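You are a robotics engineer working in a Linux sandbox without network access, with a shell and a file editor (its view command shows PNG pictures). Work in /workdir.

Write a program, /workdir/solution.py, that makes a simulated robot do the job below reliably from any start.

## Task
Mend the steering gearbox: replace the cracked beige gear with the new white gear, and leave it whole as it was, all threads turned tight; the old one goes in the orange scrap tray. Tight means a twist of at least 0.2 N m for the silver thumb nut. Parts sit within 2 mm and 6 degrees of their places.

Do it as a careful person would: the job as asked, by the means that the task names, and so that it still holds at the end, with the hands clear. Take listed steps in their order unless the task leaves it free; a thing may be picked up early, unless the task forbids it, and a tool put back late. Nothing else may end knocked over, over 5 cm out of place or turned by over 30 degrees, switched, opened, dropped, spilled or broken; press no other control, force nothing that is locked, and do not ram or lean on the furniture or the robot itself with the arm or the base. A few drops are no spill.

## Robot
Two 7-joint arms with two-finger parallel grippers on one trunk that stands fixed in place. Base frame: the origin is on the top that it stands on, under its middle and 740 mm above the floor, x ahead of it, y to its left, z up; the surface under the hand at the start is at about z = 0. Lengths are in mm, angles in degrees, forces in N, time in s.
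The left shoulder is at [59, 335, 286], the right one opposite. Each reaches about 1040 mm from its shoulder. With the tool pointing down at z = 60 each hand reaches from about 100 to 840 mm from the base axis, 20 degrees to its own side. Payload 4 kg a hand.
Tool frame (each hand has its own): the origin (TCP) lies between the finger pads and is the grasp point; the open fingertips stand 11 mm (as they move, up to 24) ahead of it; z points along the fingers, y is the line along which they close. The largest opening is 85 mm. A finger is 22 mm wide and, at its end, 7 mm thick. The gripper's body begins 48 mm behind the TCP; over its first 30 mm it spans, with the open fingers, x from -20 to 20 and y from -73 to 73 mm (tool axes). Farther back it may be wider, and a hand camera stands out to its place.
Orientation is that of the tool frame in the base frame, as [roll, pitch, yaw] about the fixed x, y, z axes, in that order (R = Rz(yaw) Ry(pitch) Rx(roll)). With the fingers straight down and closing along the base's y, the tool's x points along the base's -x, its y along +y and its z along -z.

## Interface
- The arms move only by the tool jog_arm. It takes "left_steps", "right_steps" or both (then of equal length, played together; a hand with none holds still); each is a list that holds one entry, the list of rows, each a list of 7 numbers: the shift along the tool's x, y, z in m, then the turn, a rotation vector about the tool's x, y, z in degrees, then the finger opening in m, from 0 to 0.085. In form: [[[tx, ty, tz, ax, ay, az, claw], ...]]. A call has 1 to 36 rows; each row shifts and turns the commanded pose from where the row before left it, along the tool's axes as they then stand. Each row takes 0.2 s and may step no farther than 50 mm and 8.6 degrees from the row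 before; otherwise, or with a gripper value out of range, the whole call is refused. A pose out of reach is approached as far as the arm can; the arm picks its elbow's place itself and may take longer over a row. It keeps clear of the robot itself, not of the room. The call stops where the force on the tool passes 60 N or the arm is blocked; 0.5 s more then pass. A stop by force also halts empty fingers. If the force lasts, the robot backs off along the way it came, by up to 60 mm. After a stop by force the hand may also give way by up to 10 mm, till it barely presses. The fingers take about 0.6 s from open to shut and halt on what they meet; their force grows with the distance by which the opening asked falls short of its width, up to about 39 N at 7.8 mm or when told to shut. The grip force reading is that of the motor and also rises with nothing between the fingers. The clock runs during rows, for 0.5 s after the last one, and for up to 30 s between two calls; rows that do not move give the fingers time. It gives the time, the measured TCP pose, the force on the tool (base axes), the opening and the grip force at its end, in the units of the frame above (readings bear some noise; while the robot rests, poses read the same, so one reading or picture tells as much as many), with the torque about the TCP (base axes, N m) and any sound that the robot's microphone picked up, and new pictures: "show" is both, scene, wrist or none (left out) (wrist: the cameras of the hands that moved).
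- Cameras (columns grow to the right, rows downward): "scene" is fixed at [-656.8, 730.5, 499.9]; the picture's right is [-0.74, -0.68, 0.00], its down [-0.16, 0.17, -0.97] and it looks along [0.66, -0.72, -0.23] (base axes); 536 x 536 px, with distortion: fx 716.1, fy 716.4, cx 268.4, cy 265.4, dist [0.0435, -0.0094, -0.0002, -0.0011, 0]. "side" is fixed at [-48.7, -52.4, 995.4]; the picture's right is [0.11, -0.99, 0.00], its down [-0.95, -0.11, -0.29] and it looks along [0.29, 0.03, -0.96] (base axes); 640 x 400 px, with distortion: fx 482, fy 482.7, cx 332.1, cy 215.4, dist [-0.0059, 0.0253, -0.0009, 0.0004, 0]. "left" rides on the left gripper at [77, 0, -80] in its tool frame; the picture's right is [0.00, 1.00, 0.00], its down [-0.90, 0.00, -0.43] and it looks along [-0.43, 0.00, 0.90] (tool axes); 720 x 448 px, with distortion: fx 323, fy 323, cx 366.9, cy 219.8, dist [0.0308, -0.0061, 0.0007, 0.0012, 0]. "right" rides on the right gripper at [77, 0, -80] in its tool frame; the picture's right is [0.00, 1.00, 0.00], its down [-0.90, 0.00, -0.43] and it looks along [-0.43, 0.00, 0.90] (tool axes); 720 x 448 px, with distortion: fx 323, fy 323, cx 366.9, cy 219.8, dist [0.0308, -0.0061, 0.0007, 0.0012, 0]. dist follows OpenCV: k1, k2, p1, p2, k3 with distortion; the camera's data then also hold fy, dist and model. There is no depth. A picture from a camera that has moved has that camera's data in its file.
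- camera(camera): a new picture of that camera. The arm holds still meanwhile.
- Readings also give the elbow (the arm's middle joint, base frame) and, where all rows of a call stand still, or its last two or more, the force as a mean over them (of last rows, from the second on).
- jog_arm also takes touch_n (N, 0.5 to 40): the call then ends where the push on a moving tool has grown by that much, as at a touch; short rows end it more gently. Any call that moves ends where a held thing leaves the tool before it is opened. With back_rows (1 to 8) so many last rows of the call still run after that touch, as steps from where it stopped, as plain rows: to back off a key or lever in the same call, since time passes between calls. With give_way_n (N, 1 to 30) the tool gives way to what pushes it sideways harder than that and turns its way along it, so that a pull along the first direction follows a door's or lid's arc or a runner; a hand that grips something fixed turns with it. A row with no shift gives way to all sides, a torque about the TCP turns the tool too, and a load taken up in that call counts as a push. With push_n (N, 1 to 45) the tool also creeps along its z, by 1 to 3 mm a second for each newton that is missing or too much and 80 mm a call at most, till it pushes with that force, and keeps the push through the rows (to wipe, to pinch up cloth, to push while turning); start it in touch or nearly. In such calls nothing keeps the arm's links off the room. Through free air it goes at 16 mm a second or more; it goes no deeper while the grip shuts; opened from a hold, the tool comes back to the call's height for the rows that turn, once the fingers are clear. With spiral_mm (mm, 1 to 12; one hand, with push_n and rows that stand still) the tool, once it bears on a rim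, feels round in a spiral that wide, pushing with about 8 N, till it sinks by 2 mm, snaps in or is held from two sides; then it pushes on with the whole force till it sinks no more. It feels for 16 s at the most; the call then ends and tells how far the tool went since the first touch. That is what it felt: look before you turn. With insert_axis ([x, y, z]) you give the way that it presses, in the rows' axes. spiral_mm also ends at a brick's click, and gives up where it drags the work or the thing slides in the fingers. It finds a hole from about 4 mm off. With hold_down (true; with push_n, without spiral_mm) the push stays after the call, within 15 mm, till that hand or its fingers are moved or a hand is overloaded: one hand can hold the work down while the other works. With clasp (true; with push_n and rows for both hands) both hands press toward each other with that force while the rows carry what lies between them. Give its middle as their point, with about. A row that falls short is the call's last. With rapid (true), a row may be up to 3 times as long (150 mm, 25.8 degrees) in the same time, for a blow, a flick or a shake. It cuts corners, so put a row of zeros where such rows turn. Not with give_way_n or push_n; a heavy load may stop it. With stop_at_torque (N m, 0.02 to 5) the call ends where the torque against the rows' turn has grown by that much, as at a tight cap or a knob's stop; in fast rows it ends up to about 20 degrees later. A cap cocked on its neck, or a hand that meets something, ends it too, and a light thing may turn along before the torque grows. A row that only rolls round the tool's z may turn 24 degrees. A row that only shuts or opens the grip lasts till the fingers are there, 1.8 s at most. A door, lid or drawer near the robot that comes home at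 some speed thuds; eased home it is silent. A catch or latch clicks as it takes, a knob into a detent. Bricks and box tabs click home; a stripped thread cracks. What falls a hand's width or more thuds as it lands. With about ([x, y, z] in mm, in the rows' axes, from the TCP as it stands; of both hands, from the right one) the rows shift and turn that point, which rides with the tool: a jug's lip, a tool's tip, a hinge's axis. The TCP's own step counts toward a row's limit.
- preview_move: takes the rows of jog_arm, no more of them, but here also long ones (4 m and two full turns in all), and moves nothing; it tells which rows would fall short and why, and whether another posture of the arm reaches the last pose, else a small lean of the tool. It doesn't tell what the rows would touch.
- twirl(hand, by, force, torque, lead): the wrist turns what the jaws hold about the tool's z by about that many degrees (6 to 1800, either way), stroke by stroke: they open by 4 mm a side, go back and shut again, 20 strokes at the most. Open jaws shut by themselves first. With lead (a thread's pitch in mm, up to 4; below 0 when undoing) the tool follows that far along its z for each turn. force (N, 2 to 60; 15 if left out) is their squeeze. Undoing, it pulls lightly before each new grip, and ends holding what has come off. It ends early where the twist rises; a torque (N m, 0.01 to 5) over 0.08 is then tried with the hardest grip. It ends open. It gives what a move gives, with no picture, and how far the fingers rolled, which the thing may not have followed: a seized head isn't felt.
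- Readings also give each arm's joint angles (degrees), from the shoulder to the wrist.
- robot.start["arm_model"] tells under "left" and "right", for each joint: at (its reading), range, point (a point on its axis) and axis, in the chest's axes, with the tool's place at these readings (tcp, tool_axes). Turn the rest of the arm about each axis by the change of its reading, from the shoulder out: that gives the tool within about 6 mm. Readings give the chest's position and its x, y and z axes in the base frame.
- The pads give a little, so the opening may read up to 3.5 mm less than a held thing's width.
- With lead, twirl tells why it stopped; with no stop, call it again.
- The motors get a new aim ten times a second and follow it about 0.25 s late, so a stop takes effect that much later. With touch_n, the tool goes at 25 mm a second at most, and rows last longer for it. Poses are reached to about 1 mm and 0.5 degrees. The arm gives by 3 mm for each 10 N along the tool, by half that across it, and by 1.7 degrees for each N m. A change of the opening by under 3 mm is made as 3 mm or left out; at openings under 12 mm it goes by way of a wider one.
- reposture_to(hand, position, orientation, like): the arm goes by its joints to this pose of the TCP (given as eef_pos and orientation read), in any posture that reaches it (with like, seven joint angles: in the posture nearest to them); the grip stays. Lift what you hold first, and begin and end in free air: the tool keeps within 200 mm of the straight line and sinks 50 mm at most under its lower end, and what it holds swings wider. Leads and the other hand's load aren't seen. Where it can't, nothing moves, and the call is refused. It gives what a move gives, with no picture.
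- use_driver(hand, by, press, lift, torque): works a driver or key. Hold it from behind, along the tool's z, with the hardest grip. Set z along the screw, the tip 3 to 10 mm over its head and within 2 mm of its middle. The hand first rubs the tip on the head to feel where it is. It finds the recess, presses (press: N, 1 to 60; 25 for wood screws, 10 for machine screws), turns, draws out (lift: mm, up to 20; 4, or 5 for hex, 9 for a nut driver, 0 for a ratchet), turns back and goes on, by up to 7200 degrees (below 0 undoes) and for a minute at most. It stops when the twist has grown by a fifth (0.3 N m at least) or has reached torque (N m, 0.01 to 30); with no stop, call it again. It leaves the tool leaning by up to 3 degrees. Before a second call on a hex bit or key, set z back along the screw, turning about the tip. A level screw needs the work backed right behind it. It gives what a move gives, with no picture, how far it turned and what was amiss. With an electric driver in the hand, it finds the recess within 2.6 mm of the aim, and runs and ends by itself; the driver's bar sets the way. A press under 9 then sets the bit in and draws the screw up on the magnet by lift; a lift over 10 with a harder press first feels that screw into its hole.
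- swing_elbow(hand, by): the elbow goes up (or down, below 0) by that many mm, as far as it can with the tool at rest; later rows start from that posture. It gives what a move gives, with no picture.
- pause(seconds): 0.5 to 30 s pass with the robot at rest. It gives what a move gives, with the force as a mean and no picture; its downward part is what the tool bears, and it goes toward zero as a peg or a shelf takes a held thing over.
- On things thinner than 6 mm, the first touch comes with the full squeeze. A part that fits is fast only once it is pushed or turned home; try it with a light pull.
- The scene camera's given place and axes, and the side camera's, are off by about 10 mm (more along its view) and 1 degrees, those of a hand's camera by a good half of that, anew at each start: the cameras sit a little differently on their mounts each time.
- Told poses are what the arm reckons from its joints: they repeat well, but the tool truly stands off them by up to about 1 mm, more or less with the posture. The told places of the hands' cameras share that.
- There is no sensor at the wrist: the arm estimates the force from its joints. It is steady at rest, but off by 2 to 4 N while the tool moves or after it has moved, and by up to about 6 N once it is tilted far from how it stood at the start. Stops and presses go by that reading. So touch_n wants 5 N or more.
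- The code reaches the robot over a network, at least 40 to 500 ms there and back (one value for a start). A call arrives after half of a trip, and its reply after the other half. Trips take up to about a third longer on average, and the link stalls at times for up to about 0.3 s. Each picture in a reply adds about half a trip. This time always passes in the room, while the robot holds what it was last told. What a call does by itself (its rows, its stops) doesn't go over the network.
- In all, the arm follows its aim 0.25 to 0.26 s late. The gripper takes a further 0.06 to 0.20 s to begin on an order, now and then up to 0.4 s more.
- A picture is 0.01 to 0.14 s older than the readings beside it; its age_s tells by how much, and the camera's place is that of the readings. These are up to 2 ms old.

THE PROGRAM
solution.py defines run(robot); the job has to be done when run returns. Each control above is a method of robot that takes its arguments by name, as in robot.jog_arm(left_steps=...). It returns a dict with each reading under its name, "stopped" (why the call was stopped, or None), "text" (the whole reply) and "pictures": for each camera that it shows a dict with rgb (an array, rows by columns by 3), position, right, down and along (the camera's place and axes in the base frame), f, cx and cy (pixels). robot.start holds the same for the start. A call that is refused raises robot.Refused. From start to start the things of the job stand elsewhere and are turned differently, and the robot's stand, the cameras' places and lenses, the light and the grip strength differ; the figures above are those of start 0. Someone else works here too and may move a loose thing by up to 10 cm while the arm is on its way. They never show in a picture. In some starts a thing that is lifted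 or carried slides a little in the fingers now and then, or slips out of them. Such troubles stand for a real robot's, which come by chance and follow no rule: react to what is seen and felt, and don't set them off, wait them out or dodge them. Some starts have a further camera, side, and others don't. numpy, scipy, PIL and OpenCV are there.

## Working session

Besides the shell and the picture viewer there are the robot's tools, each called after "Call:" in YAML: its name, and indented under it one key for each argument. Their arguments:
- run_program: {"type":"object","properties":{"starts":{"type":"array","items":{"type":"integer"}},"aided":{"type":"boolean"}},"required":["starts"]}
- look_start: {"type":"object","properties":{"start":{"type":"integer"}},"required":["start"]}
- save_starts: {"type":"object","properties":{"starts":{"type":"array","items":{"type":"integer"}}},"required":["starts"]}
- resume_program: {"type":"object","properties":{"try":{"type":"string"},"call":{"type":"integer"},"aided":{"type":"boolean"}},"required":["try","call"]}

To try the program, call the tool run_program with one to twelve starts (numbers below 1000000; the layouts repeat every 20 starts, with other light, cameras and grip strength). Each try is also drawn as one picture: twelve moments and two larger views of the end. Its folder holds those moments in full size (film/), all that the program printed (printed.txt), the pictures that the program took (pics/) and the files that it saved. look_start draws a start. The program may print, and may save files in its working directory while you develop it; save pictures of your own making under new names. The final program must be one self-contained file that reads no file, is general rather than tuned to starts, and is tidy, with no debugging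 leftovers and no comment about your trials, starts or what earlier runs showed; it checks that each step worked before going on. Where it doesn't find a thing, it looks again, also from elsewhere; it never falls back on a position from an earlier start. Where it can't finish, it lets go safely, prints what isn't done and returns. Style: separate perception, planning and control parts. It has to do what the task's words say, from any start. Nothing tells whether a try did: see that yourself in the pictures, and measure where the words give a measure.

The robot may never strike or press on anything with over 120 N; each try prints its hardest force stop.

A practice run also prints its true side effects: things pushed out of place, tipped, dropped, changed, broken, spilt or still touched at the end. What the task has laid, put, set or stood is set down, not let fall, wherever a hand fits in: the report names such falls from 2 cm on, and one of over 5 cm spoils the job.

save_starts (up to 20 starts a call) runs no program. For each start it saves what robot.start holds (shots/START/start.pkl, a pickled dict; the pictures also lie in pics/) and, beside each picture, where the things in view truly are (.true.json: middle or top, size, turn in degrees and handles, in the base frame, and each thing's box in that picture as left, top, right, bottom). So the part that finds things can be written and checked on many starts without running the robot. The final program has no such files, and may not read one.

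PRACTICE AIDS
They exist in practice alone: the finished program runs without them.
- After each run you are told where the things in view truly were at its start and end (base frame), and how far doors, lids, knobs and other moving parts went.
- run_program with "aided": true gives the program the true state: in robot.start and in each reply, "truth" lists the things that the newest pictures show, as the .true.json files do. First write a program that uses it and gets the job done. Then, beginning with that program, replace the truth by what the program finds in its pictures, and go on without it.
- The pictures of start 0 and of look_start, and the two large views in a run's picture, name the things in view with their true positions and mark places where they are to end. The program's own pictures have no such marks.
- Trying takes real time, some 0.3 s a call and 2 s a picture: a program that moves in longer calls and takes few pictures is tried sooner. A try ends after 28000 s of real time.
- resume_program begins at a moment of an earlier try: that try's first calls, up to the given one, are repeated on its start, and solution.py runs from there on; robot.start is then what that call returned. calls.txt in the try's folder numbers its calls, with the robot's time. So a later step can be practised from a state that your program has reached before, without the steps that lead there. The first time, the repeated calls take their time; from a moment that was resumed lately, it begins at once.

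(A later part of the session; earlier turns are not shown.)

```bash
cd /workdir && cat src/p1_perception.py src/p3_control.py
```

```text
# ======================================================================================
# Perception
# ======================================================================================

MAP_CELL, MAP_TOP = 10.0, 280.0
MAP_X, MAP_Y = np.arange(-250, 751, MAP_CELL), np.arange(-800, 801, MAP_CELL)

# Greenness and warmth (log ratios of the channels), each less that of the mat.
COLOURS = {"mat": (0.0, 0.0), "white": (-0.21, 0.06), "beige": (-0.15, 0.47),
           "blue": (-0.32, -0.72), "red": (-0.62, 1.32), "orange": (-0.21, 1.2)}
NUT_TOP, HUB_TOP = 116.0, 110.0
LANDMARKS = (*((stud, NUT_TOP, NUT.marks[0][1]) for stud in STUDS),
             (OUTPUT_SHAFT, HUB_TOP, OUTPUT_GEAR.marks[0][1]))


def colour_labels(rgb):
    """For each pixel the number of its nearest colour in COLOURS, or -1 where it is dark."""
    red, green, blue = np.moveaxis(np.log(cv2.GaussianBlur(rgb, (0, 0), 0.8) + 6), -1, 0)
    traits = np.stack([green - (red + blue) / 2, red - blue, (red + blue) / 2], -1)
    mat = (traits[..., 0] > 0.12) & (green > red + 0.05) & (green > 3.5)
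    traits -= np.median(traits[mat], axis=0) if mat.mean() > 0.02 else (0.22, 0.0, 4.55)
    misfit = [(2.5 * (traits[..., 0] - g)) ** 2 + (traits[..., 1] - w) ** 2
              for g, w in COLOURS.values()]
    labels = np.argmin(misfit, axis=0)
    floor = np.where(labels == list(COLOURS).index("white"), -0.4, -1.1)
    return np.where(traits[..., 2] > floor, labels, -1)


class Mount:
    """How a camera sits off its given place: a shift and a turn in its own axes."""

    def __init__(self):
        self.error = np.zeros(6)


class View:
    """A picture, and the camera that took it."""

    def __init__(self, picture, mount, offset=0.0):
        self.picture, self.mount = picture, mount
        self.rgb = picture["rgb"].astype(np.float32)
        self.labels = colour_labels(self.rgb)
        self.given_place = np.array(picture["position"], float) - offset
        self.given_axes = Rotation.from_matrix(
            np.transpose([picture["right"], picture["down"], picture["along"]])).as_matrix()

    def camera(self, error=None):
        error = self.mount.error if error is None else error
        return (self.given_place + self.given_axes @ error[:3],
                self.given_axes @ Rotation.from_rotvec(error[3:], degrees=True).as_matrix())

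    def project(self, points, error=None):
        place, axes = self.camera(error)
        q = (points - place) @ axes
        x, y = (np.clip(q[..., i] / np.maximum(q[..., 2], 1e-3), -1.6, 1.6) for i in (0, 1))
        k1, k2, p1, p2, k3 = self.picture["dist"]
        r = x * x + y * y
        grow = 1 + r * (k1 + r * (k2 + r * k3))
        x, y = (x * grow + 2 * p1 * x * y + p2 * (r + 2 * x * x),
                y * grow + 2 * p2 * x * y + p1 * (r + 2 * y * y))
        return np.stack([self.picture["f"] * x + self.picture["cx"],
                         self.picture["fy"] * y + self.picture["cy"]], -1)

    def point_at(self, pixel, z):
        """Roughly where the ray through a pixel meets the height z."""
        place, axes = self.camera()
        flat = np.subtract(pixel, (self.picture["cx"], self.picture["cy"])) / self.picture["f"]
        ray = axes @ np.append(flat / (1 + self.picture["dist"][0] * flat @ flat), 1)
        return place + ray * (z - place[2]) / min(ray[2], -0.05)

    def shows(self, point, border=8):
        pixel = self.project(point)
        return np.all((pixel > border) & (pixel < np.subtract(self.rgb.shape[1::-1], border)), -1)

    def pixel_size(self, point):
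        place, axes = self.camera()
        return max((point - place) @ axes[:, 2], 30.0) / self.picture["f"]

    def slope_to(self, point):
        """How far from straight down the camera looks at a point."""
        sight = self.camera()[0] - point
        return np.degrees(np.arctan2(np.hypot(*sight[:2]), sight[2]))

    def mask(self, colour):
        return (self.labels == list(COLOURS).index(colour)).astype(np.float32)

    def sample(self, image, points):
        """The image's values at a table of points; zero outside the picture."""
        return cv2.remap(image, self.project(points).astype(np.float32), None, cv2.INTER_CUBIC)

    def level(self, image, middle, cells, cell):
        """The image laid on the level plane through a point, that many cells to each side."""
        return self.sample(image, middle + level_offsets(cells, cell))


def level_offsets(cells, cell):
    steps = np.arange(-cells, cells + 1) * cell
    return grid(steps, steps, [0]).reshape(len(steps), len(steps), 3)


def correlate(image, kernel):
    return cv2.matchTemplate(image.astype(np.float32), kernel.astype(np.float32), cv2.TM_CCORR)


def peak(scores, middle, cell):
    """The point with the best score, finer than a cell, and that score."""
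    index = np.unravel_index(scores.argmax(), scores.shape)
    fine = np.array(index, float)
    for axis, line in enumerate((scores[:, index[1]], scores[index[0]])):
        if 0 < index[axis] < len(line) - 1:
            a, b, c = line[index[axis] - 1:index[axis] + 2]
            fine[axis] += (a - c) / (2 * (a + c - 2 * b) - 1e-9)
    return middle + np.append((fine - len(scores) // 2) * cell, 0), scores[index]


def circle_scores(view, middle, radii, cells, cell):
    """For the points of a level square: how well edges follow circles round each, up to 1."""
    pixel = view.pixel_size(middle)
    rim = int((max(radii) + 1.5) / cell) + 1
    image = view.level(view.rgb, middle, cells + rim, cell)
    image = cv2.GaussianBlur(image, (0, 0), max(0.5, 0.5 * pixel / cell))
    dx, dy = (cv2.Sobel(image, cv2.CV_32F, *order) * pixel / cell / 8 for order in ((0, 1), (1, 0)))
    edges = ((dx + 1j * dy) ** 2).sum(-1)
    strength = np.sqrt(np.abs(edges)) + 1e-3
    edges /= strength * (strength + 12)
    offsets = level_offsets(rim, cell)
    distance, angle = np.linalg.norm(offsets, axis=-1), np.radians(2 * bearing(offsets))
    rings = [np.exp(-((distance - radius) / max(0.3, 0.7 * cell)) ** 2) for radius in radii]
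    kernel = np.mean([ring / ring.sum() for ring in rings], axis=0)
    return correlate(edges.real, kernel * np.cos(angle)) + correlate(edges.imag, kernel * np.sin(angle))


def find_circle(view, near, radii, reach):
    """The middle of level, concentric circles near a point, and how clear they are."""
    cell = max(0.2, 0.35 * view.pixel_size(near))
    return peak(circle_scores(view, near, radii, int(reach / cell), cell), near, cell)


def match_gearbox(view):
    """Finds the three nuts round a red hub, as (score, place); the place's height takes up
    what the camera is off along its view."""
    cell, reach, span = 1.5, 18, 84
    count, _, stats, middles = cv2.connectedComponentsWithStats(view.mask("red").astype(np.uint8))
    blobs = 1 + np.argsort(-stats[1:, cv2.CC_STAT_AREA])[:5]
    yaws = np.arange(0, 360, 1.5)
    spots = [*STUDS, MIDDLE, INPUT_SHAFT, OUTPUT_SHAFT]
    shifts = span + np.rint(turned(np.subtract(spots, OUTPUT_SHAFT), yaws[:, None]) / cell).astype(int)
    best = (0.0, None)
    for blob in blobs[stats[blobs, cv2.CC_STAT_AREA] >= 25]:
        for off in np.arange(-28, 29, 7):
            hub = view.point_at(middles[blob], NUT_TOP + off)
            if view.slope_to(hub) > 55:
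                continue
            nuts = ndimage.maximum_filter(circle_scores(view, hub, (12.2,), span + reach, cell), 2)
            white, red = (0.25 * cv2.blur(view.level(view.mask(c), hub, span + reach, cell), (9, 9))
                          for c in ("white", "red"))
            size = 2 * reach + 1
            scores = sum(np.lib.stride_tricks.sliding_window_view(layer, (size, size))[tuple(shifts[:, i].T)]
                         for i, layer in enumerate((nuts, nuts, nuts, white, white, 2 * red))) / 4
            yaw = scores.max(axis=(1, 2)).argmax()
            found, score = peak(scores[yaw], hub, cell)
            if score > best[0]:
                foot = Place(found, yaws[yaw]).point(np.negative(OUTPUT_SHAFT), -NUT_TOP)
                best = (score, Place(foot, yaws[yaw]))
    return best


def calibrate(views, rough):
    """Fits a hand camera's mount and the gearbox's place to pictures of the whole gearbox.
    Gives that place, or None where the pictures do not settle it."""
    mount = views[0].mount

    def landmark(values, number):
        uv, height, _ = LANDMARKS[number]
        return Place(np.append(values[6:8], 0), values[8]).point(uv, height)

    def misfit(values, sightings):
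        errors = [view.project(landmark(values, n), values[:6]) - pixel for view, n, pixel in sightings]
        return np.concatenate([*errors, 0.3 * values[:6] / (8, 8, 15, 1, 1, 1)])

    sightings = []
    for view in views:
        score, place = match_gearbox(view)
        if (score > 0.35 and np.hypot(*(place.foot - rough.foot)[:2]) < 50
                and abs(wrap(place.yaw - rough.yaw)) < 15):
            sightings += [(view, n, view.project(place.point(stud, NUT_TOP))) for n, stud in enumerate(STUDS)]
    values = np.array([*mount.error, *rough.foot[:2], rough.yaw])
    for tolerance, reach in ((2.0, 5.0), (0.5, 2.0), (0.4, None)):
        if len({view for view, _, _ in sightings}) < 3:
            return None
        fit = optimize.least_squares(misfit, values, args=(sightings,), loss="soft_l1", f_scale=tolerance)
        values = fit.x
        mount.error = values[:6]
        if reach:
            circles = [(view, n, *find_circle(view, landmark(values, n), radii, reach))
                       for view in views for n, (_, _, radii) in enumerate(LANDMARKS)
                       if view.shows(landmark(values, n), 25)]
            sightings = [(view, n, view.project(point)) for view, n, point, score in circles if score > 0.35]
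    if (np.hypot(*fit.fun[:-6].reshape(-1, 2).T) < 1.5).sum() < 9:
        return None
    return Place(np.append(values[6:8], 0), values[8])


def spot_part(view, kind, near, reach):
    """Patches with a thing's colour and outline that lie on the mat, as (score, place)."""
    cell = 1.5 if kind.is_round else 2.5
    rim, cells = int((kind.radius + 14) / cell), int(reach / cell)
    face = np.array([*near[:2], kind.outline_height])
    ground = view.mask("mat") + (kind is not TRAY) * view.mask(TRAY.colour)
    own, mat = (view.level(mask, face, cells + rim, cell) for mask in (view.mask(kind.colour), ground))
    yaws = np.zeros(1) if kind.is_round else np.arange(0, 360, 4.0)
    scores = []
    for yaw in yaws:
        gap = kind.distance(turned(level_offsets(rim, cell)[..., :2], -yaw))
        inside, around = (m / m.sum() for m in (gap < -2, (gap > 3) & (gap < 12)))
        scores.append(correlate(own, inside - around) * np.minimum(1, 0.3 + correlate(mat, around)))
    best_yaw, scores = np.argmax(scores, axis=0), np.max(scores, axis=0)
    tops = np.argwhere((scores > 0.25) & (scores == ndimage.maximum_filter(scores, 15)))
    spots = [(scores[i, j], Place(np.append(face[:2] + (np.array([i, j]) - cells) * cell, 0),
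                                  yaws[best_yaw[i, j]])) for i, j in tops]
    return sorted(spots, key=lambda spot: -spot[0])[:6]


def measure_part(view, kind, guess, reach):
    """A part's exact place near a guess, from the circles on its top, as (score, place)."""
    if kind.is_round:
        top, score = find_circle(view, guess.point(MIDDLE, kind.height), kind.marks[0][1], reach)
        return score, Place(top - (0, 0, kind.height), guess.yaw)
    cell, swing, turns = 0.3, 40, np.arange(-6, 6.1, 0.15)
    cells = int(reach / cell)
    scores = []
    for uv, radii in kind.marks:
        mark = guess.point(uv, kind.height)
        if view.shows(mark, 15):
            shifts = turned(uv, guess.yaw + turns) - turned(uv, guess.yaw)
            windows = np.lib.stride_tricks.sliding_window_view(
                circle_scores(view, mark, radii, cells + swing, cell), (2 * cells + 1,) * 2)
            scores.append(windows[tuple(swing + np.rint(shifts / cell).astype(int).T)])
    if len(scores) < 2:
        return 0.0, guess
    scores = np.sum(scores, axis=0) / max(3, len(scores))
    turn = scores.max(axis=(1, 2)).argmax()
    foot, score = peak(scores[turn], guess.foot, cell)
    return score, Place(foot, guess.yaw + turns[turn])


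def ring_colours(view, foot, radius, height, angles):
    spokes = turned(np.outer(radius + np.linspace(-0.8, 0.8, 5), (1, 0))[:, None], angles)
    return view.sample(view.rgb, foot + np.insert(spokes, 2, height, axis=-1)).mean(0)


def teeth_phase(view, foot, ring):
    """The bearing of one tooth in a ring, and how plainly the ring shows, up to 1."""
    number, radius, height = ring
    angles = np.arange(0, 360, 0.75)
    tint = np.median(ring_colours(view, foot, 19, 8, angles), axis=0)
    if ring is WHEEL:
        tint -= 0.8 * np.median(ring_colours(view, foot, 31, 8, angles), axis=0)
    shade = ring_colours(view, foot, radius, height, angles) @ tint
    shade -= ndimage.uniform_filter1d(shade, round(len(angles) / number), mode="wrap")
    wave = np.mean(shade * np.exp(1j * np.radians(number * angles)))
    return np.degrees(np.angle(wave)) / number, np.sqrt(2) * abs(wave) / (shade.std() + 1e-6)


def gear_yaw(view, kind, place):
    """A gear's yaw by its teeth, and how plainly its wheel shows."""
    tooth, plainness = teeth_phase(view, place.foot, WHEEL)
    gaps = tooth + (np.arange(WHEEL_TEETH) + 0.5) * 360 / WHEEL_TEETH
    misfit = 0.002 * np.abs(wrap(gaps - place.yaw))
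    if PINION in kind.teeth:
        misfit += np.abs(wrap(gaps - teeth_phase(view, place.foot, PINION)[0], 360 / PINION_TEETH))
    return wrap(gaps[misfit.argmin()]), plainness


def check_seat(view, kind, seat):
    """The place of a part that shows on its seat, with a gear's yaw as it is seen; or None."""
    if kind.teeth:
        yaw, plainness = gear_yaw(view, kind, seat)
        return Place(seat.foot, yaw) if plainness > 0.35 else None
    score, seen = measure_part(view, kind, seat, 4)
    return seat if score > 0.2 and np.linalg.norm(seen.foot - seat.foot) < 2 else None


def recognise(view, kind, near, reach, others=()):
    """The place of a thing that stands plainly on the mat near a point, away from the
    places of others like it, or None."""
    found = []
    for likeness, place in spot_part(view, kind, near, reach):
        if any(np.hypot(*(place.foot - other.foot)[:2]) < 12 for other in others):
            continue
        if not kind.marks:
            sure = likeness > 0.7 and all(view.shows(place.point(end, kind.height), 45)
                                          for stroke in kind.outline for end in stroke[:2])
        else:
            score, place = measure_part(view, kind, place, 5)
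            sure = score > 0.45
        if sure and kind.teeth:
            place.yaw, plainness = gear_yaw(view, kind, place)
            sure = plainness > 0.35
        if sure:
            found.append(place)
    return min(found, key=lambda place: np.hypot(*(place.foot - near)[:2]), default=None)


def lies_in_tray(view, kind, place):
    """Tells whether the tray's colour, and no mat, shows all round a part."""
    ring = np.array([[place.point(uv, TRAY_FLOOR) for uv in turned((kind.radius + 5, 0), np.arange(0, 360, 5))]])
    tray, mat = (view.sample(view.mask(colour), ring).mean() for colour in (TRAY.colour, "mat"))
    return tray > 0.4 and mat < 0.1


def likely_spots(views, kind):
    """Points on the mat where pictures show something like a thing, the likeliest first."""
    spots = [spot for view in views
             for spot in spot_part(view, kind, view.camera()[0], min(550, 1.3 * view.camera()[0][2]))]
    points = np.array([place.foot for _, place in spots]).reshape(-1, 3)
    weights = np.array([score for score, _ in spots]) ** 3
    together = np.linalg.norm(points[:, None] - points, axis=-1) < 25 + kind.radius / 2
    votes, chosen = together @ weights, []
    for i in np.argsort(-votes - weights):
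        if not together[i, chosen].any():
            chosen.append(i)
    return list(points[chosen])


def heights_over_mat(views):
    """A map of how high things may stand: up to where some line of sight reaches the mat."""
    cells = grid(MAP_X, MAP_Y, [0])
    heights = np.zeros(len(cells))
    standing = np.arange(len(cells))
    mats = [cv2.erode(view.mask("mat"), np.ones((3, 3))) for view in views]
    for z in np.arange(0, MAP_TOP, MAP_CELL):
        for view, mat in zip(views, mats):
            if len(standing):
                standing = standing[view.sample(mat, cells[standing][None] + (0, 0, z))[0] < 0.5]
        heights[standing] = z + MAP_CELL
    return heights.reshape(len(MAP_X), len(MAP_Y))


# ======================================================================================
# Control
# ======================================================================================

MAX_ROWS = 36


class Link:
    """The robot and its newest readings."""

    def __init__(self, robot):
        self.robot, self.state = robot, robot.start

    def call(self, control, **arguments):
        """Runs a control and tells why it was stopped, if it was."""
        try:
            self.state = getattr(self.robot, control)(**arguments)
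        except self.robot.Refused as refusal:
            raise Trouble(f"{control} was refused: {refusal}") from refusal
        return self.state["stopped"]

    def picture(self, camera):
        return self.robot.camera(camera=camera)["pictures"][camera]


class Arm:
    """Turns poses into the rows of jog_arm, keeping track of the pose that it aims at."""

    def __init__(self, link, hand):
        self.link, self.hand = link, hand
        self.opening = WIDE_OPEN
        self.aim, self.aim_axes = self.position, self.axes
        self.strained = False   # it has fallen short of a pose in its present posture

    def reading(self, name):
        return np.array(self.link.state[f"{self.hand}_{name}"], float)

    @property
    def position(self):
        return self.reading("eef_pos")

    @property
    def axes(self):
        return Rotation.from_euler("xyz", self.reading("orientation"), degrees=True)

    @property
    def width(self):
        return float(self.reading("gripper_width"))

    @property
    def pose(self):
        """The measured pose; the last joint tells which way round the hand has turned."""
        pose = pose_of(self.position, self.axes.as_matrix())
        about = arm_bearing(self.hand, pose) - SIDE[self.hand] * self.reading("joint angles")[6]
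        pose[3] = about + wrap(pose[3] - about)
        return pose

    def solids(self):
        return arm_solids(self.hand, self.reading("joint angles")[0], self.reading("elbow"), self.pose)

    def call(self, control, **arguments):
        """Runs a control, and takes the pose where it leaves the hand as the aim."""
        try:
            return self.link.call(control, **arguments)
        finally:
            self.aim, self.aim_axes = self.position, self.axes

    def row(self, shift=(0, 0, 0), turn=(0, 0, 0)):
        """A row in the tool's axes, with the aim moved on by it."""
        self.aim = self.aim + self.aim_axes.apply(shift)
        self.aim_axes = self.aim_axes * Rotation.from_rotvec(turn, degrees=True)
        return [float(v) for v in (*np.divide(shift, 1000), *turn, self.opening / 1000)]

    def row_to(self, pose):
        back, axes = self.aim_axes.inv(), Rotation.from_matrix(tool_axes(pose))
        return self.row(back.apply(pose[:3] - self.aim), (back * axes).as_rotvec(degrees=True))

    def grip_row(self, opening):
        self.opening = min(opening, WIDE_OPEN)
        return self.row()

    def roll_rows(self, angle, step=24.0, lead=0.0):
        """Rows that turn the hand clockwise, sinking by the lead in each turn."""
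        count = max(1, int(np.ceil(abs(angle) / step)))
        return [self.row((0, 0, lead * angle / 360 / count), (0, 0, angle / count)) for _ in range(count)]

    def play(self, rows, **options):
        """Runs the rows and tells why they were stopped, if they were. The aim is then drawn
        toward the measured pose, so that the next move makes up for what this one lacked."""
        aim, aim_axes = self.aim, self.aim_axes
        for first in range(0, len(rows), MAX_ROWS):
            stopped = self.call("jog_arm", **{f"{self.hand}_steps": [rows[first:first + MAX_ROWS]]}, **options)
            if stopped:
                break
        shift, turn = aim - self.position, (self.axes.inv() * aim_axes).as_rotvec(degrees=True)
        astray = np.linalg.norm(shift) > 8 or np.linalg.norm(turn) > 4
        if not (stopped or astray or "push_n" in options):
            self.aim = self.position + 0.4 * shift
            self.aim_axes = self.axes * Rotation.from_rotvec(0.4 * turn, degrees=True)
        if stopped and (not options or "left the tool" in stopped):
            raise Trouble(f"the {self.hand} hand {stopped}")
        if astray and not stopped and "push_n" not in options:
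            self.strained = True
            raise Trouble(f"the {self.hand} hand falls short")
        return stopped

    def follow(self, path, step=42.0, **options):
        return self.play([self.row_to(pose) for pose in stepped(path, step, 7.5)], **options)

    def move(self, pose, step=42.0, **options):
        return self.follow([self.pose, pose], step, **options)

    def draw_back(self, distance):
        self.move(backed_off(self.pose, distance), 20)

    def settle(self, pose, tolerance=0.45):
        """Goes to a pose, and corrects until the hand reads within the tolerance of it."""
        for _ in range(5):
            self.move(pose)
            error = self.pose - pose
            if np.hypot(*error[:2]) < tolerance and abs(error[3]) < tolerance:
                return

    def lower(self, pose, force=7.0):
        """Goes slowly toward a pose; tells whether something was touched on the way."""
        return bool(self.move(pose, 4.0, touch_n=force))

    def grip(self, opening):
        self.play([self.grip_row(opening)])

    def is_wound_up(self, goal):
        """Tells whether the arm needs another posture to get to a pose."""
        swing = arm_bearing(self.hand, goal) - arm_bearing(self.hand, self.pose)
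        return self.strained or abs(self.reading("joint angles")[0] - SIDE[self.hand] * swing) > 165

    def reposture(self, pose):
        """Rises, and goes by the joints to an upright pose with the elbow straight up."""
        self.strained = False
        self.move(at_height(self.pose, max(self.pose[2], pose[2])))
        orientation = Rotation.from_matrix(tool_axes(pose)).as_euler("xyz", degrees=True)
        self.call("reposture_to", hand=self.hand, position=pose[:3].tolist(), orientation=orientation.tolist(),
                  like=[float(angle) for angle in plain_posture(self.hand, pose)])

    def withstands(self, torque):
        """Tries a clockwise twist on what lies between the fingers, and lets go of it."""
        stopped = self.call("twirl", hand=self.hand, by=20, torque=torque, lead=THREAD_PITCH)
        self.opening = self.width
        return "torque asked for" in (stopped or "")

    def feel_for_hole(self, reach):
        self.play([self.row(), self.row()], push_n=8, spiral_mm=reach)


class HandCamera:
    """Takes pictures with a hand's camera, placed in the same frame as that hand's poses."""

    def __init__(self, link, arm):
        self.link, self.arm = link, arm
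        self.mount = Mount()
        self.offsets = []

    def look(self):
        picture = self.link.picture(self.arm.hand)
        expected = self.arm.position + self.arm.axes.apply(CAMERA_IN_TOOL)
        self.offsets.append(picture["position"] - expected)
        return View(picture, self.mount, np.median(self.offsets, axis=0))
```

```bash
cd /workdir && cat src/p2_planning.py
```

```text
# ======================================================================================
# Planning
# ======================================================================================

HOVER = 75.0         # how far the hand stands off a grip to look and to travel
LOW_HOVER = 45.0     # the same, over the gearbox
FINGERTIP = 23.5     # ahead of the TCP, with the fingers on a part
MAX_ROLL = 135.0     # of the hand from the bearing of its arm
BENCH_DEPTH = 430.0  # beyond the gearbox; farther back the bench has a rail
PLAY = 16.0          # of the open fingers round a tumbled part
LEANS = (0, 6, -6, 11, -11, 17, -17, 24, -24, 32, -32)


def box_distance(a, b):
    """The distance from a corner, given those from its two faces; below zero inside."""
    return np.hypot(np.maximum(a, 0), np.maximum(b, 0)) + np.minimum(np.maximum(a, b), 0)


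@dataclass
class Prism:
    """An upright solid over a rectangle that is grown by the rounding."""
    middle: tuple
    half: tuple
    rounding: float
    bottom: float
    top: float
    yaw: float = 0.0

    def distance(self, points):
        q = np.abs(turned(points[..., :2] - self.middle[:2], -self.yaw)) - self.half
        flat, z = box_distance(q[..., 0], q[..., 1]) - self.rounding, points[..., 2]
        return box_distance(flat, np.maximum(self.bottom - z, z - self.top))


@dataclass
class Shape:
    """A part at a place, upright or tumbled."""
    kind: Kind
    place: Place

    def distance(self, points):
        own, half = (points - self.place.foot) @ self.place.axes, self.kind.height / 2
        return box_distance(self.kind.distance(own[..., :2]), np.abs(own[..., 2] - half) - half)


@dataclass
class Rod:
    start: np.ndarray
    end: np.ndarray
    radius: float

    def distance(self, points):
        along, offset = self.end - self.start, points - self.start
        share = np.clip(offset @ along / (along @ along), 0, 1)
        return np.linalg.norm(offset - share[..., None] * along, axis=-1) - self.radius


class Relief:
    """Things of unknown kind, given by their heights over the cells of the map."""

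    def __init__(self, heights, known):
        """What stands on or by the known solids is left out; the rest is filled and widened."""
        cells = grid(MAP_X, MAP_Y, [4]).reshape(*heights.shape, 3)
        heights = np.where(np.min([solid.distance(cells) for solid in known], axis=0) < 22, 0, heights)
        heights = ndimage.grey_closing(heights, 3)
        heights = np.maximum(heights, ndimage.grey_dilation(heights, 5) - 60)
        levels = np.arange(0, MAP_TOP + 1, MAP_CELL)
        free = heights[..., None] <= levels
        self.field = (ndimage.distance_transform_edt(free) - 0.5) * MAP_CELL

    def distance(self, points):
        cells = (points - (MAP_X[0], MAP_Y[0], 0)) / MAP_CELL
        inside = ndimage.map_coordinates(self.field, np.moveaxis(cells, -1, 0), order=1,
                                         mode="nearest")
        return np.maximum(inside, points[..., 2] - MAP_TOP)


def stand_solids():
    """The fixed parts of the robot: its mast and the columns of its arms."""
    return [Prism(MIDDLE, (0, 0), 50, 0, 85), Prism((-17.5, 0), (92.5, 30), 0, 85, 112),
            Rod(np.array([0.0, 0, 108]), np.array([-155.0, 0, 750]), 22),
            *(Prism(SHOULDER[hand], (0, 0), 50, 0, 335) for hand in HANDS)]


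def rail_solids(x):
    return [Prism((x + 500, 0), (500, 2000), 0, MAP_TOP, 2000)]


def arm_solids(hand, first_joint, elbow, pose):
    wrist = backed_off(pose, WRIST_TO_TCP)[:3]
    return [Prism(SHOULDER[hand], (26, 47), 20, 240, 335, -SIDE[hand] * first_joint),
            Rod(SHOULDER[hand] + (0, 0, 60), elbow, 52), Rod(elbow, wrist, 50),
            Rod(wrist, backed_off(pose, 60)[:3], 105)]


def gearbox_solids(gearbox, closed=True):
    """Its tabs, base and deck, and what stands on that; if closed, also the bridge and nuts."""
    columns = [(MOTOR_SHAFT, 13, 66), (INPUT_SHAFT, 28, 64), (MIDDLE_SHAFT, 28, 74),
               (OUTPUT_SHAFT, 28, 84), (OUTPUT_SHAFT, 8, HUB_TOP)]
    if closed:
        columns += [(stud, 13, NUT_TOP) for stud in STUDS]
    else:
        columns += [(INPUT_SHAFT, 13, 76), (MIDDLE_SHAFT, 13, 86),
                    *((shaft, 3, SHAFT_TOP) for shaft in (INPUT_SHAFT, MIDDLE_SHAFT)),
                    *((stud, *size) for stud in STUDS for size in ((7, 92), (3, STUD_TOP)))]
    return [*(Prism(gearbox.point(FRAME_MIDDLE), half, 1, 0, top, gearbox.yaw) for half, _, top in FRAME),
            *(Prism(gearbox.point(uv), (0, 0), radius, 0, top) for uv, radius, top in columns),
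            *[Shape(BRIDGE, Place(gearbox.point(MIDDLE, 92), gearbox.yaw))] * closed]


def hand_balls(opening):
    """Balls (x, y, z, radius) in the tool's frame that stand for the hand and its wrist."""
    half, knuckle = opening / 2, 64 + 9 * opening / WIDE_OPEN
    tip = FINGERTIP + 0.5 - 13 * (opening / WIDE_OPEN) ** 2.5
    sides = np.array([-1, 1])
    return np.vstack([
        grid((-7, 7), sides * (half + 5), np.linspace(-12, tip - 4, 4), [5]),
        grid((-8, 8), sides * (half + 17), (-17, -32), [10]),
        grid((-10, 10), np.linspace(10 - knuckle, knuckle - 10, 7), (-53, -70), [12]),
        grid((71, 84, 96), (-8, 8), (-83, -95, -107), [10]),
        grid((-50, -36), (-10, 10), (-91, -103, -114), [10]),
        grid((50, 72), (-32, -11, 11, 32), [-157], [15]),
        grid([0], [0], np.linspace(-115, -WRIST_TO_TCP, 8), [46])])


def part_balls(kind):
    """Balls in the part's own frame along its edge, at the level of its foot."""
    rims = [point + turned((radius - 4, 0), np.arange(0, 360, 30 if a == b else 90))
            for a, b, radius in kind.outline
            for point in np.linspace(a, b, 1 + int(np.hypot(*np.subtract(b, a)) / 20))]
    rims = np.vstack(rims)
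    return np.column_stack([rims, np.full((len(rims), 2), 4.0)])


def carried(poses, balls):
    """Where the middles of balls in the tool's frame are at these poses."""
    return poses[..., None, :3] + balls[:, :3] @ np.swapaxes(tool_axes(poses), -1, -2)


def lowest_point(poses, balls):
    return (carried(poses, balls)[..., 2] - balls[:, 3]).min(-1)


@dataclass
class Hold:
    """How a part hangs in a hand, and how the hand sets it down."""
    kind: Kind
    foot: np.ndarray        # in the tool's frame
    axes: np.ndarray        # of the part, in the tool's frame
    opening: float          # that lets it go
    attitude: tuple         # lean and tip of the hand that sets it down
    sure: bool = True       # the part was upright when it was gripped

    @staticmethod
    def of(kind, place, pose, opening):
        back = tool_axes(pose).T
        return Hold(kind, back @ (place.foot - pose[:3]), back @ place.axes, opening,
                    tuple(pose[4:]), place.tumbled is None)

    @property
    def is_plain(self):
        return self.sure and not any(self.attitude)

    @property
    def part_balls(self):
        balls = part_balls(self.kind)
        balls[:, :3] = self.foot + balls[:, :3] @ self.axes.T
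        return balls

    @property
    def balls(self):
        return np.vstack([hand_balls(self.opening), self.part_balls])

    def place_at(self, pose):
        axes = tool_axes(pose)
        return Place(pose[:3] + axes @ self.foot, bearing(axes @ self.axes[:, 0]))

    def poses_for(self, feet, headings):
        """Poses with these headings that stand the part on these points."""
        level = np.array([0, 0, 0, 0, *self.attitude], float)
        poses = level + np.outer(headings, TWIST)
        poses[:, :2] = (feet - tool_axes(poses) @ self.foot)[:, :2]
        poses[:, 2] = feet[..., 2] - min(lowest_point(level, self.part_balls),
                                         lowest_point(level, hand_balls(self.opening)) + 0.5)
        return poses

    def laid_flat(self):
        """The same hold, with the attitude that lets the part's middle down lowest."""
        def height(hold):
            pose = hold.poses_for(np.zeros(3), 0)[0]
            return carried(pose, hold.part_balls)[:, 2].mean() + 0.1 * np.hypot(*hold.attitude)

        angles = np.arange(-36, 37, 4)
        return min((replace(self, attitude=tuple(pair)) for pair in grid(angles, angles)), key=height)


@dataclass
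class Grasp:
    hand: str
    pose: np.ndarray
    opening: float          # of the fingers on their way
    width: float            # between them once they are shut
    slant: float = 0.0      # of their way
    cost: float = 0.0

    def before(self, distance):
        return backed_off(self.pose, distance, self.slant)

    def refitted(self, kind, place):
        """The same grasp of the part where it now stands, with the least change of heading."""
        changes = wrap(place.yaw + np.array(kind.grip_turns) - self.pose[3]) if kind.grip_turns else [0]
        heading = self.pose[3] + min(changes, key=abs)
        return replace(self, pose=grip_poses(kind, place, [heading], self.pose[4])[0])


def grip_poses(kind, place, headings, lean):
    """Poses that grip an upright part. A leaning pad has a low corner, which stays as high
    as a level pad's edge and comes near the part's middle."""
    touch = np.array([-np.clip(0.3 * lean, -6, 6), 0, FINGERTIP])
    height = kind.grip_height - FINGERTIP + (11 - abs(touch[0])) * abs(np.sin(np.radians(lean)))
    poses = grid(*place.point((kind.grip_at, 0), height)[:, None], headings, [lean], [0])
    poses[:, :3] -= tool_axes(poses) @ touch
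    return poses


def pinches(kind, place):
    """Ways to pinch a plate however it lies, across a stroke of its outline or by its faces,
    as (width, poses, costs)."""
    for a, b, radius in kind.outline:
        length = np.hypot(*np.subtract(b, a))
        along = np.subtract(b, a) / length
        middles = np.array([place.point(uv, kind.height / 2)
                            for uv in np.linspace(a - 6 * along, b + 6 * along, 1 + int(length / 8))])
        levers = np.linalg.norm((middles - place.point((kind.grip_at, 0)))[:, :2], axis=-1)
        across = np.append(turned(along, 90), 0)
        for width, line, depths, bother in ((2 * radius, across, (2.7, 6, 11), 0),
                                            (kind.height, (0, 0, 1), (-4, 1, 6), 10)):
            number, sign, swing, depth = grid(range(len(middles)), (1, -1), np.arange(-36, 37, 12), depths).T
            y = np.outer(sign, place.axes @ line)
            down = y * y[:, 2:] - (0, 0, 1) + 1e-6
            z = Rotation.from_rotvec(y * swing[:, None], degrees=True).apply(
                down / np.linalg.norm(down, axis=-1, keepdims=True))
            x = np.cross(y, z)
            ahead = depth - 11 * np.abs(x @ place.axes[:, 2]) - FINGERTIP
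            poses = pose_of(middles[number.astype(int)] + z * ahead[:, None], np.stack([x, y, z], -1))
            slope = np.degrees(np.arccos(np.clip(-z[:, 2], -1, 1)))
            fit = (slope < 50) & (lowest_point(poses, hand_balls(width)) > -0.5)
            costs = bother + 0.15 * levers[number.astype(int)] + 0.3 * slope + 0.7 * (depths[-1] - depth)
            yield width, poses[fit], costs[fit]


def hover_over(foot):
    """How far over a place a part is carried: no higher than it takes to clear the studs."""
    return np.clip(STUD_TOP + 25 - foot[2], LOW_HOVER, HOVER)


def arm_bearing(hand, poses):
    return bearing(backed_off(poses, WRIST_TO_TCP)[..., :3] - SHOULDER[hand])


def unwound(hand, poses):
    """The same poses, with their headings within half a turn of the arm's bearing."""
    poses, middle = np.array(poses, float), arm_bearing(hand, poses)
    poses[..., 3] = middle + wrap(poses[..., 3] - middle)
    return poses


def reach_margin(hand, poses, max_roll=MAX_ROLL):
    """Roughly how many mm the poses lie inside what the arm reaches with its elbow up."""
    arm = backed_off(poses, WRIST_TO_TCP)[..., :3] - SHOULDER[hand]
    span, radial = np.linalg.norm(arm, axis=-1), np.hypot(arm[..., 0], arm[..., 1])
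    corner = np.clip((FOREARM ** 2 + span ** 2 - UPPER_ARM ** 2) / (2 * FOREARM * span), -1, 1)
    slope = np.arctan2(arm[..., 2], radial) - np.arccos(corner)
    forearm = np.concatenate([arm[..., :2] * (np.cos(slope) / radial)[..., None],
                              np.sin(slope)[..., None]], -1)
    bend = np.degrees(np.arccos(np.clip((forearm * tool_axes(poses)[..., 2]).sum(-1), -1, 1)))
    roll = np.abs(wrap(poses[..., 3] - bearing(arm)))
    return np.minimum.reduce([span - 255, 715 - span, radial - 140, 2 * (112 - bend),
                              2 * (max_roll - roll), 2 * (140 - np.abs(bearing(arm)))])


def stepped(path, shift, turn):
    """The poses along a path of straight legs, at most that far apart, less the first."""
    steps = []
    for a, b in zip(path, path[1:]):
        count = max(np.linalg.norm((b - a)[:3]) / shift, np.abs((b - a)[3:]).sum() / turn)
        steps.extend(np.linspace(a, b, 1 + int(np.ceil(count)))[1:])
    return np.array(steps or path[-1:])


def ways_between(hand, a, b):
    """Straight and round the arm's column; the hand turns evenly against its arm."""
    ends = np.array([a, b])
    count = 2 + int(np.linalg.norm((b - a)[:3]) / 70)
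    spokes = ends[:, :2] - SHOULDER[hand][:2]
    straight, round_about = np.linspace(a, b, count), np.linspace(a, b, count)
    round_about[:, :2] = SHOULDER[hand][:2] + turned(
        np.outer(np.linspace(*np.hypot(*spokes.T), count), (1, 0)), np.linspace(*bearing(spokes), count))
    rolls = np.linspace(*(ends[:, 3] - arm_bearing(hand, ends)), count)
    for way in (straight, round_about):
        way[1:-1, 3] = (arm_bearing(hand, way) + rolls)[1:-1]
    return straight, round_about


def crossings(hand, a, b):
    """Ways from a to b, direct or by points ahead, turning on the way, after it or before it."""
    ways = list(ways_between(hand, a, b))
    for ahead in grid((260, 390), (0, 250, -250)):
        via = upright((*ahead, max(a[2], b[2])), 0)
        via[3] = arm_bearing(hand, via) + np.mean([end[3] - arm_bearing(hand, end) for end in (a, b)])
        ways += [np.vstack([first, second[1:]]) for first in ways_between(hand, a, via)
                 for second in ways_between(hand, via, b)]
    for way in ways:
        yield way
        for kept in (a, b):
            yield np.vstack([a, np.column_stack([way[:, :3], np.tile(kept[3:], (len(way), 1))]), b])


def ready_pose(hand):
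    return upright((430, 480 * SIDE[hand], 380), 0)


def lookouts(hand):
    """Poses from which the hand's camera sees its side of the bench."""
    return [ready_pose(hand), upright((430, 130 * SIDE[hand], 380), 0), upright((290, 60 * SIDE[hand], 330), 0)]


def back_lookouts(gearbox):
    """Poses from which a camera looks down the front of what stands behind the gearbox."""
    return [upright(gearbox.foot + (250, y, 325), 0) for y in (110, -110)]


def rest_pose(hand, work):
    """Out to the hand's own side, with its arm pointing away from the work."""
    away = SIDE[hand] * bearing(SHOULDER[hand] - work)
    angle = SIDE[hand] * np.clip(away % 360, 60, 112)
    return upright((*(SHOULDER[hand][:2] + turned((420, 0), angle)), 335), angle)


def plain_posture(hand, pose):
    """The joint angles that reach an upright pose with the elbow straight up."""
    arm = backed_off(pose, WRIST_TO_TCP)[:3] - SHOULDER[hand]
    span, towards = np.linalg.norm(arm), bearing(arm)
    shoulder = np.degrees(np.arccos(arm[2] / span) - np.arccos(
        (UPPER_ARM ** 2 + span ** 2 - FOREARM ** 2) / (2 * UPPER_ARM * span)))
    elbow = np.degrees(np.arccos((span ** 2 - UPPER_ARM ** 2 - FOREARM ** 2) / (2 * UPPER_ARM * FOREARM)))
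    return [-SIDE[hand] * towards, shoulder, 0, elbow, 0, 180 - shoulder - elbow,
            -SIDE[hand] * (pose[3] - towards)]


class Planner:
    """Chooses poses and paths that a hand reaches and that keep it clear of the solids."""

    def __init__(self):
        everywhere = Prism(MIDDLE, (2000, 2000), 0, 0, MAP_TOP)
        self.solids = {"stand": stand_solids(), "rail": rail_solids(580), "unknown": [everywhere]}
        self.failures = []      # points where a move has not worked out

    @contextmanager
    def attempt(self, pose):
        """Notes a pose as a failure if what is done there ends in trouble."""
        self.failures.append(pose[:3])
        yield
        self.failures.pop()

    def shunning(self, poses, reach):
        """Costs for coming near the points where a move has not worked out."""
        return sum(40 * np.maximum(0, 1 - np.linalg.norm(poses[:, :3] - point, axis=-1) / reach)
                   for point in self.failures)

    def distance(self, points, without=()):
        nearest = np.full(points.shape[:-1], np.inf)
        for name, solids in self.solids.items():
            for solid in solids if name not in without else ():
                nearest = np.minimum(nearest, solid.distance(points))
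        return nearest

    def clearance(self, hand, poses, balls, without=()):
        return (self.distance(carried(poses, balls), (hand, *without)) - balls[:, 3]).min(-1)

    def best(self, hand, poses, costs, balls, without=(), approach=0.0, slant=0.0,
             least=3.0, ample=25.0):
        """The cheapest pose that is free, and so is the approach to it, as (cost, pose)."""
        ways = np.stack([backed_off(poses, distance, slant)
                         for distance in np.linspace(0, approach, 1 + int(approach / 15))])
        margin = reach_margin(hand, ways).min(0)
        costs = costs + 0.3 * np.maximum(0, 40 - margin)
        order = [i for i in np.argsort(costs) if margin[i] >= 0 and np.isfinite(costs[i])]
        found = None
        for first in range(0, min(len(order), 1200), 30):
            some = order[first:first + 30]
            if found and found[0] <= costs[some[0]]:
                break
            room = self.clearance(hand, ways[:, some], balls, without).min(0)
            total = np.where(room >= least, costs[some] + 2 * np.maximum(0, ample - room), np.inf)
            if total.min() < (found[0] if found else np.inf):
                found = total.min(), unwound(hand, poses[some[total.argmin()]])
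        return found

    def route(self, hand, start, goal, balls):
        """Legs up, across and down, the lowest and plainest with room to spare; or None."""
        ends = np.array([start, unwound(hand, goal)])
        room_at_ends = self.clearance(hand, ends, balls)
        reach = min(0.0, reach_margin(hand, ends, MAX_ROLL + 15).min() - 1)
        least_lack, fallback = np.inf, None
        for z in np.arange(ends[:, 2].min(), 430, 45):
            up, down = at_height(ends, np.maximum(ends[:, 2], z))
            for across in crossings(hand, up, down):
                legs = [[ends[0], up], across, [down, ends[1]]]
                poses = stepped(np.vstack(legs), 20, 10)
                if reach_margin(hand, poses, MAX_ROLL + 15).min() < reach:
                    continue
                away = np.linalg.norm(poses[:, None, :2] - ends[:, :2], axis=-1)
                wanted = np.minimum(20, (room_at_ends - 2 + 0.15 * away).min(1))
                room = self.clearance(hand, poses, balls)
                lack = (wanted - room).max()
                if lack <= 0:
                    return legs
                if lack < least_lack and room.min() >= min(3, room_at_ends.min() - 2):
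                    least_lack, fallback = lack, legs
        return fallback

    def viewpoint(self, hand, target, z, balls, heading, insist=0.02, askance=0.0):
        """A pose at this height, with about this heading, that sees the target about that
        far to one side, as (cost, pose)."""
        spread = np.linspace(-0.9, 0.9, 19) * (z + 80 - target[2])
        poses = grid(target[0] + spread, target[1] + spread, [z], heading + np.arange(0, 360, 20), [0], [0])
        seen = np.einsum("ni,nij->nj", target - poses[:, :3], tool_axes(poses)) - CAMERA_IN_TOOL
        inward = np.degrees(np.arctan2(-seen[:, 0], seen[:, 2]))
        aside = np.degrees(np.arctan2(seen[:, 1], seen[:, 2]))
        costs = np.abs(inward - 17) + np.abs(aside - askance) + insist * np.abs(wrap(poses[:, 3] - heading))
        costs[(inward < 5) | (inward > 40) | (np.abs(aside) > 30)] = np.inf
        return self.best(hand, poses, costs, balls, least=12)

    def grasp(self, hand, part, place, leans, heading, without=(), axis=None):
        """The best grasp of a part that stands there, with the hand along the axis if given."""
        kind, options = part.kind, []
        headings = place.yaw + np.array(kind.grip_turns or np.arange(0, 360, 10.0))
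        if axis is not None:
            headings = headings[np.abs(wrap(headings - axis, 180)) < 15]
        for lean, slant in sorted(grid(leans, (0, 15, -15)).tolist(), key=lambda o: np.abs(o).sum()):
            awkward = abs(lean) + abs(slant)
            if any(option.cost <= awkward for option in options):
                break
            every = unwound(hand, grip_poses(kind, place, headings, lean))
            for poses in [every] if kind.is_round else every[:, None]:
                costs = (awkward + 0.04 * np.abs(poses[:, 3] - heading)
                         + 0.04 * np.abs(poses[:, 3] - arm_bearing(hand, poses)))
                balls = Hold.of(kind, place, poses[0], kind.opening).balls
                found = self.best(hand, poses, costs, balls, (part.name, *without), HOVER, slant)
                if found:
                    options.append(Grasp(hand, found[1], kind.opening, kind.width, slant, found[0]))
        return min(options, key=lambda option: option.cost, default=None)

    def pinch(self, hand, part):
        """The best grasp of a plate, however it lies."""
        options = []
        for width, poses, costs in pinches(part.kind, part.place):
            costs += 0.04 * np.abs(wrap(poses[:, 3] - arm_bearing(hand, poses))) + self.shunning(poses, 50)
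            found = self.best(hand, poses, costs, hand_balls(width + PLAY), approach=HOVER, least=1.5, ample=8)
            if found:
                options.append(Grasp(hand, found[1], width + PLAY, width, cost=found[0]))
        return min(options, key=lambda option: option.cost, default=None)

    def sweep(self, hand, point):
        """The widest range of headings that the hand can turn through over a nut."""
        middle = bearing(point - SHOULDER[hand])
        poses = grid(*point[:, None], middle + np.arange(1 - MAX_ROLL, MAX_ROLL, 4), [0], [0])
        free = np.ones(len(poses), bool)
        for rise in (0, 8):
            raised = backed_off(poses, rise)
            free &= reach_margin(hand, raised) >= 0
            free &= self.clearance(hand, raised, hand_balls(NUT.opening), ["gearbox"]) >= 6
        runs, count = ndimage.label(free)
        if not count:
            return None
        headings = poses[runs == 1 + np.bincount(runs)[1:].argmax(), 3]
        return (headings[0], headings[-1]) if headings[-1] - headings[0] >= 60 else None

    def parking(self, hand, hold, pose, taker=None, gap=24):
        """A pose near this one that stands the held part on free mat, where the taker's
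        hand can pick it up. What both hands reach is kept for handing over."""
        kind = hold.kind
        feet = grid(np.arange(120, 620, 20), np.arange(-700, 701, 20), [0])
        narrowest = max(radius for _, _, radius in kind.outline)
        feet = feet[self.distance(feet + (0, 0, 5), HANDS) >= narrowest + gap]
        grips = np.pad(feet + (0, 0, kind.grip_height), ((0, 0), (0, 3)))
        reaches = {h: np.minimum(*(reach_margin(h, backed_off(grips, d), 360) for d in (0, HOVER)))
                   for h in HANDS}
        reach = reaches[taker or hand]
        cramped = np.maximum(0, 80 - reach) + np.maximum(0, 110 - self.distance(feet + (0, 0, 105), HANDS))
        if not taker:
            cramped += 70 * (np.minimum(*reaches.values()) > 20)
        feet, cramped = feet[reach >= 15], cramped[reach >= 15]
        headings = np.arange(0, 360, 15.0)
        poses = unwound(hand, hold.poses_for(np.repeat(feet, len(headings), 0), np.tile(headings, len(feet))))
        costs = (0.3 * np.repeat(cramped, len(headings)) + self.shunning(poses, 150)
                 + 0.06 * np.linalg.norm(poses[:, :2] - pose[:2], axis=1)
                 + 0.03 * np.abs(poses[:, 3] - pose[3])
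                 + 0.06 * np.abs(poses[:, 3] - arm_bearing(hand, poses)))
        usable = reach_margin(hand, poses) >= 20
        usable[usable] = self.clearance(hand, poses[usable], hold.part_balls[::3], HANDS) >= gap
        found = self.best(hand, poses[usable], costs[usable], hold.balls, approach=HOVER, least=0.6 * gap, ample=35)
        if not found and gap > 12:
            return self.parking(hand, hold, pose, taker, gap / 2)
        return found and found[1]

    def into_tray(self, hand, hold, tray, heading):
        """The best pose that stands the held part in the tray, if need be a little tilted; or None."""
        slack = np.divide(TRAY_SIZE, 2) - hold.kind.radius - 14
        spots = grid(*(np.linspace(-s, s, 5) for s in slack), np.arange(0, 360, 15))
        feet = np.array([tray.point(uv, TRAY_FLOOR) for uv in spots[:, :2]])
        options = []
        for tilt in (0, 7, -7, 14, -14):
            if any(cost <= 2 * abs(tilt) for cost, _ in options):
                break
            tilted = replace(hold, attitude=(hold.attitude[0] + tilt, 0))
            poses = unwound(hand, tilted.poses_for(feet, spots[:, 2]))
            costs = 0.4 * np.hypot(spots[:, 0], spots[:, 1]) + 2 * abs(tilt) + 0.04 * np.abs(poses[:, 3] - heading)
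            options += filter(None, [self.best(hand, poses, costs, hold.balls, ["tray"], HOVER)])
        return min(options, key=lambda option: option[0], default=(0, None))[1]

    def onto_seat(self, hand, part, hold, gearbox, heading):
        """The pose that seats the held gear or bridge; a gear's wheel then meshes."""
        seat = part.seat(gearbox)
        turns = np.arange(WHEEL_TEETH) * 360 / WHEEL_TEETH if part.kind.teeth else np.zeros(1)
        headings = seat.yaw - hold.place_at(upright((0, 0, 0), 0)).yaw + turns
        poses = unwound(hand, hold.poses_for(seat.foot, headings))
        askew = np.abs(wrap(headings - gearbox.yaw, 180))
        costs = np.where(askew < 15, 0.3 * askew + 0.04 * np.abs(poses[:, 3] - heading), np.inf)
        found = self.best(hand, poses, costs, hand_balls(part.kind.opening), ["gearbox"], HOVER)
        return found and found[1]
```

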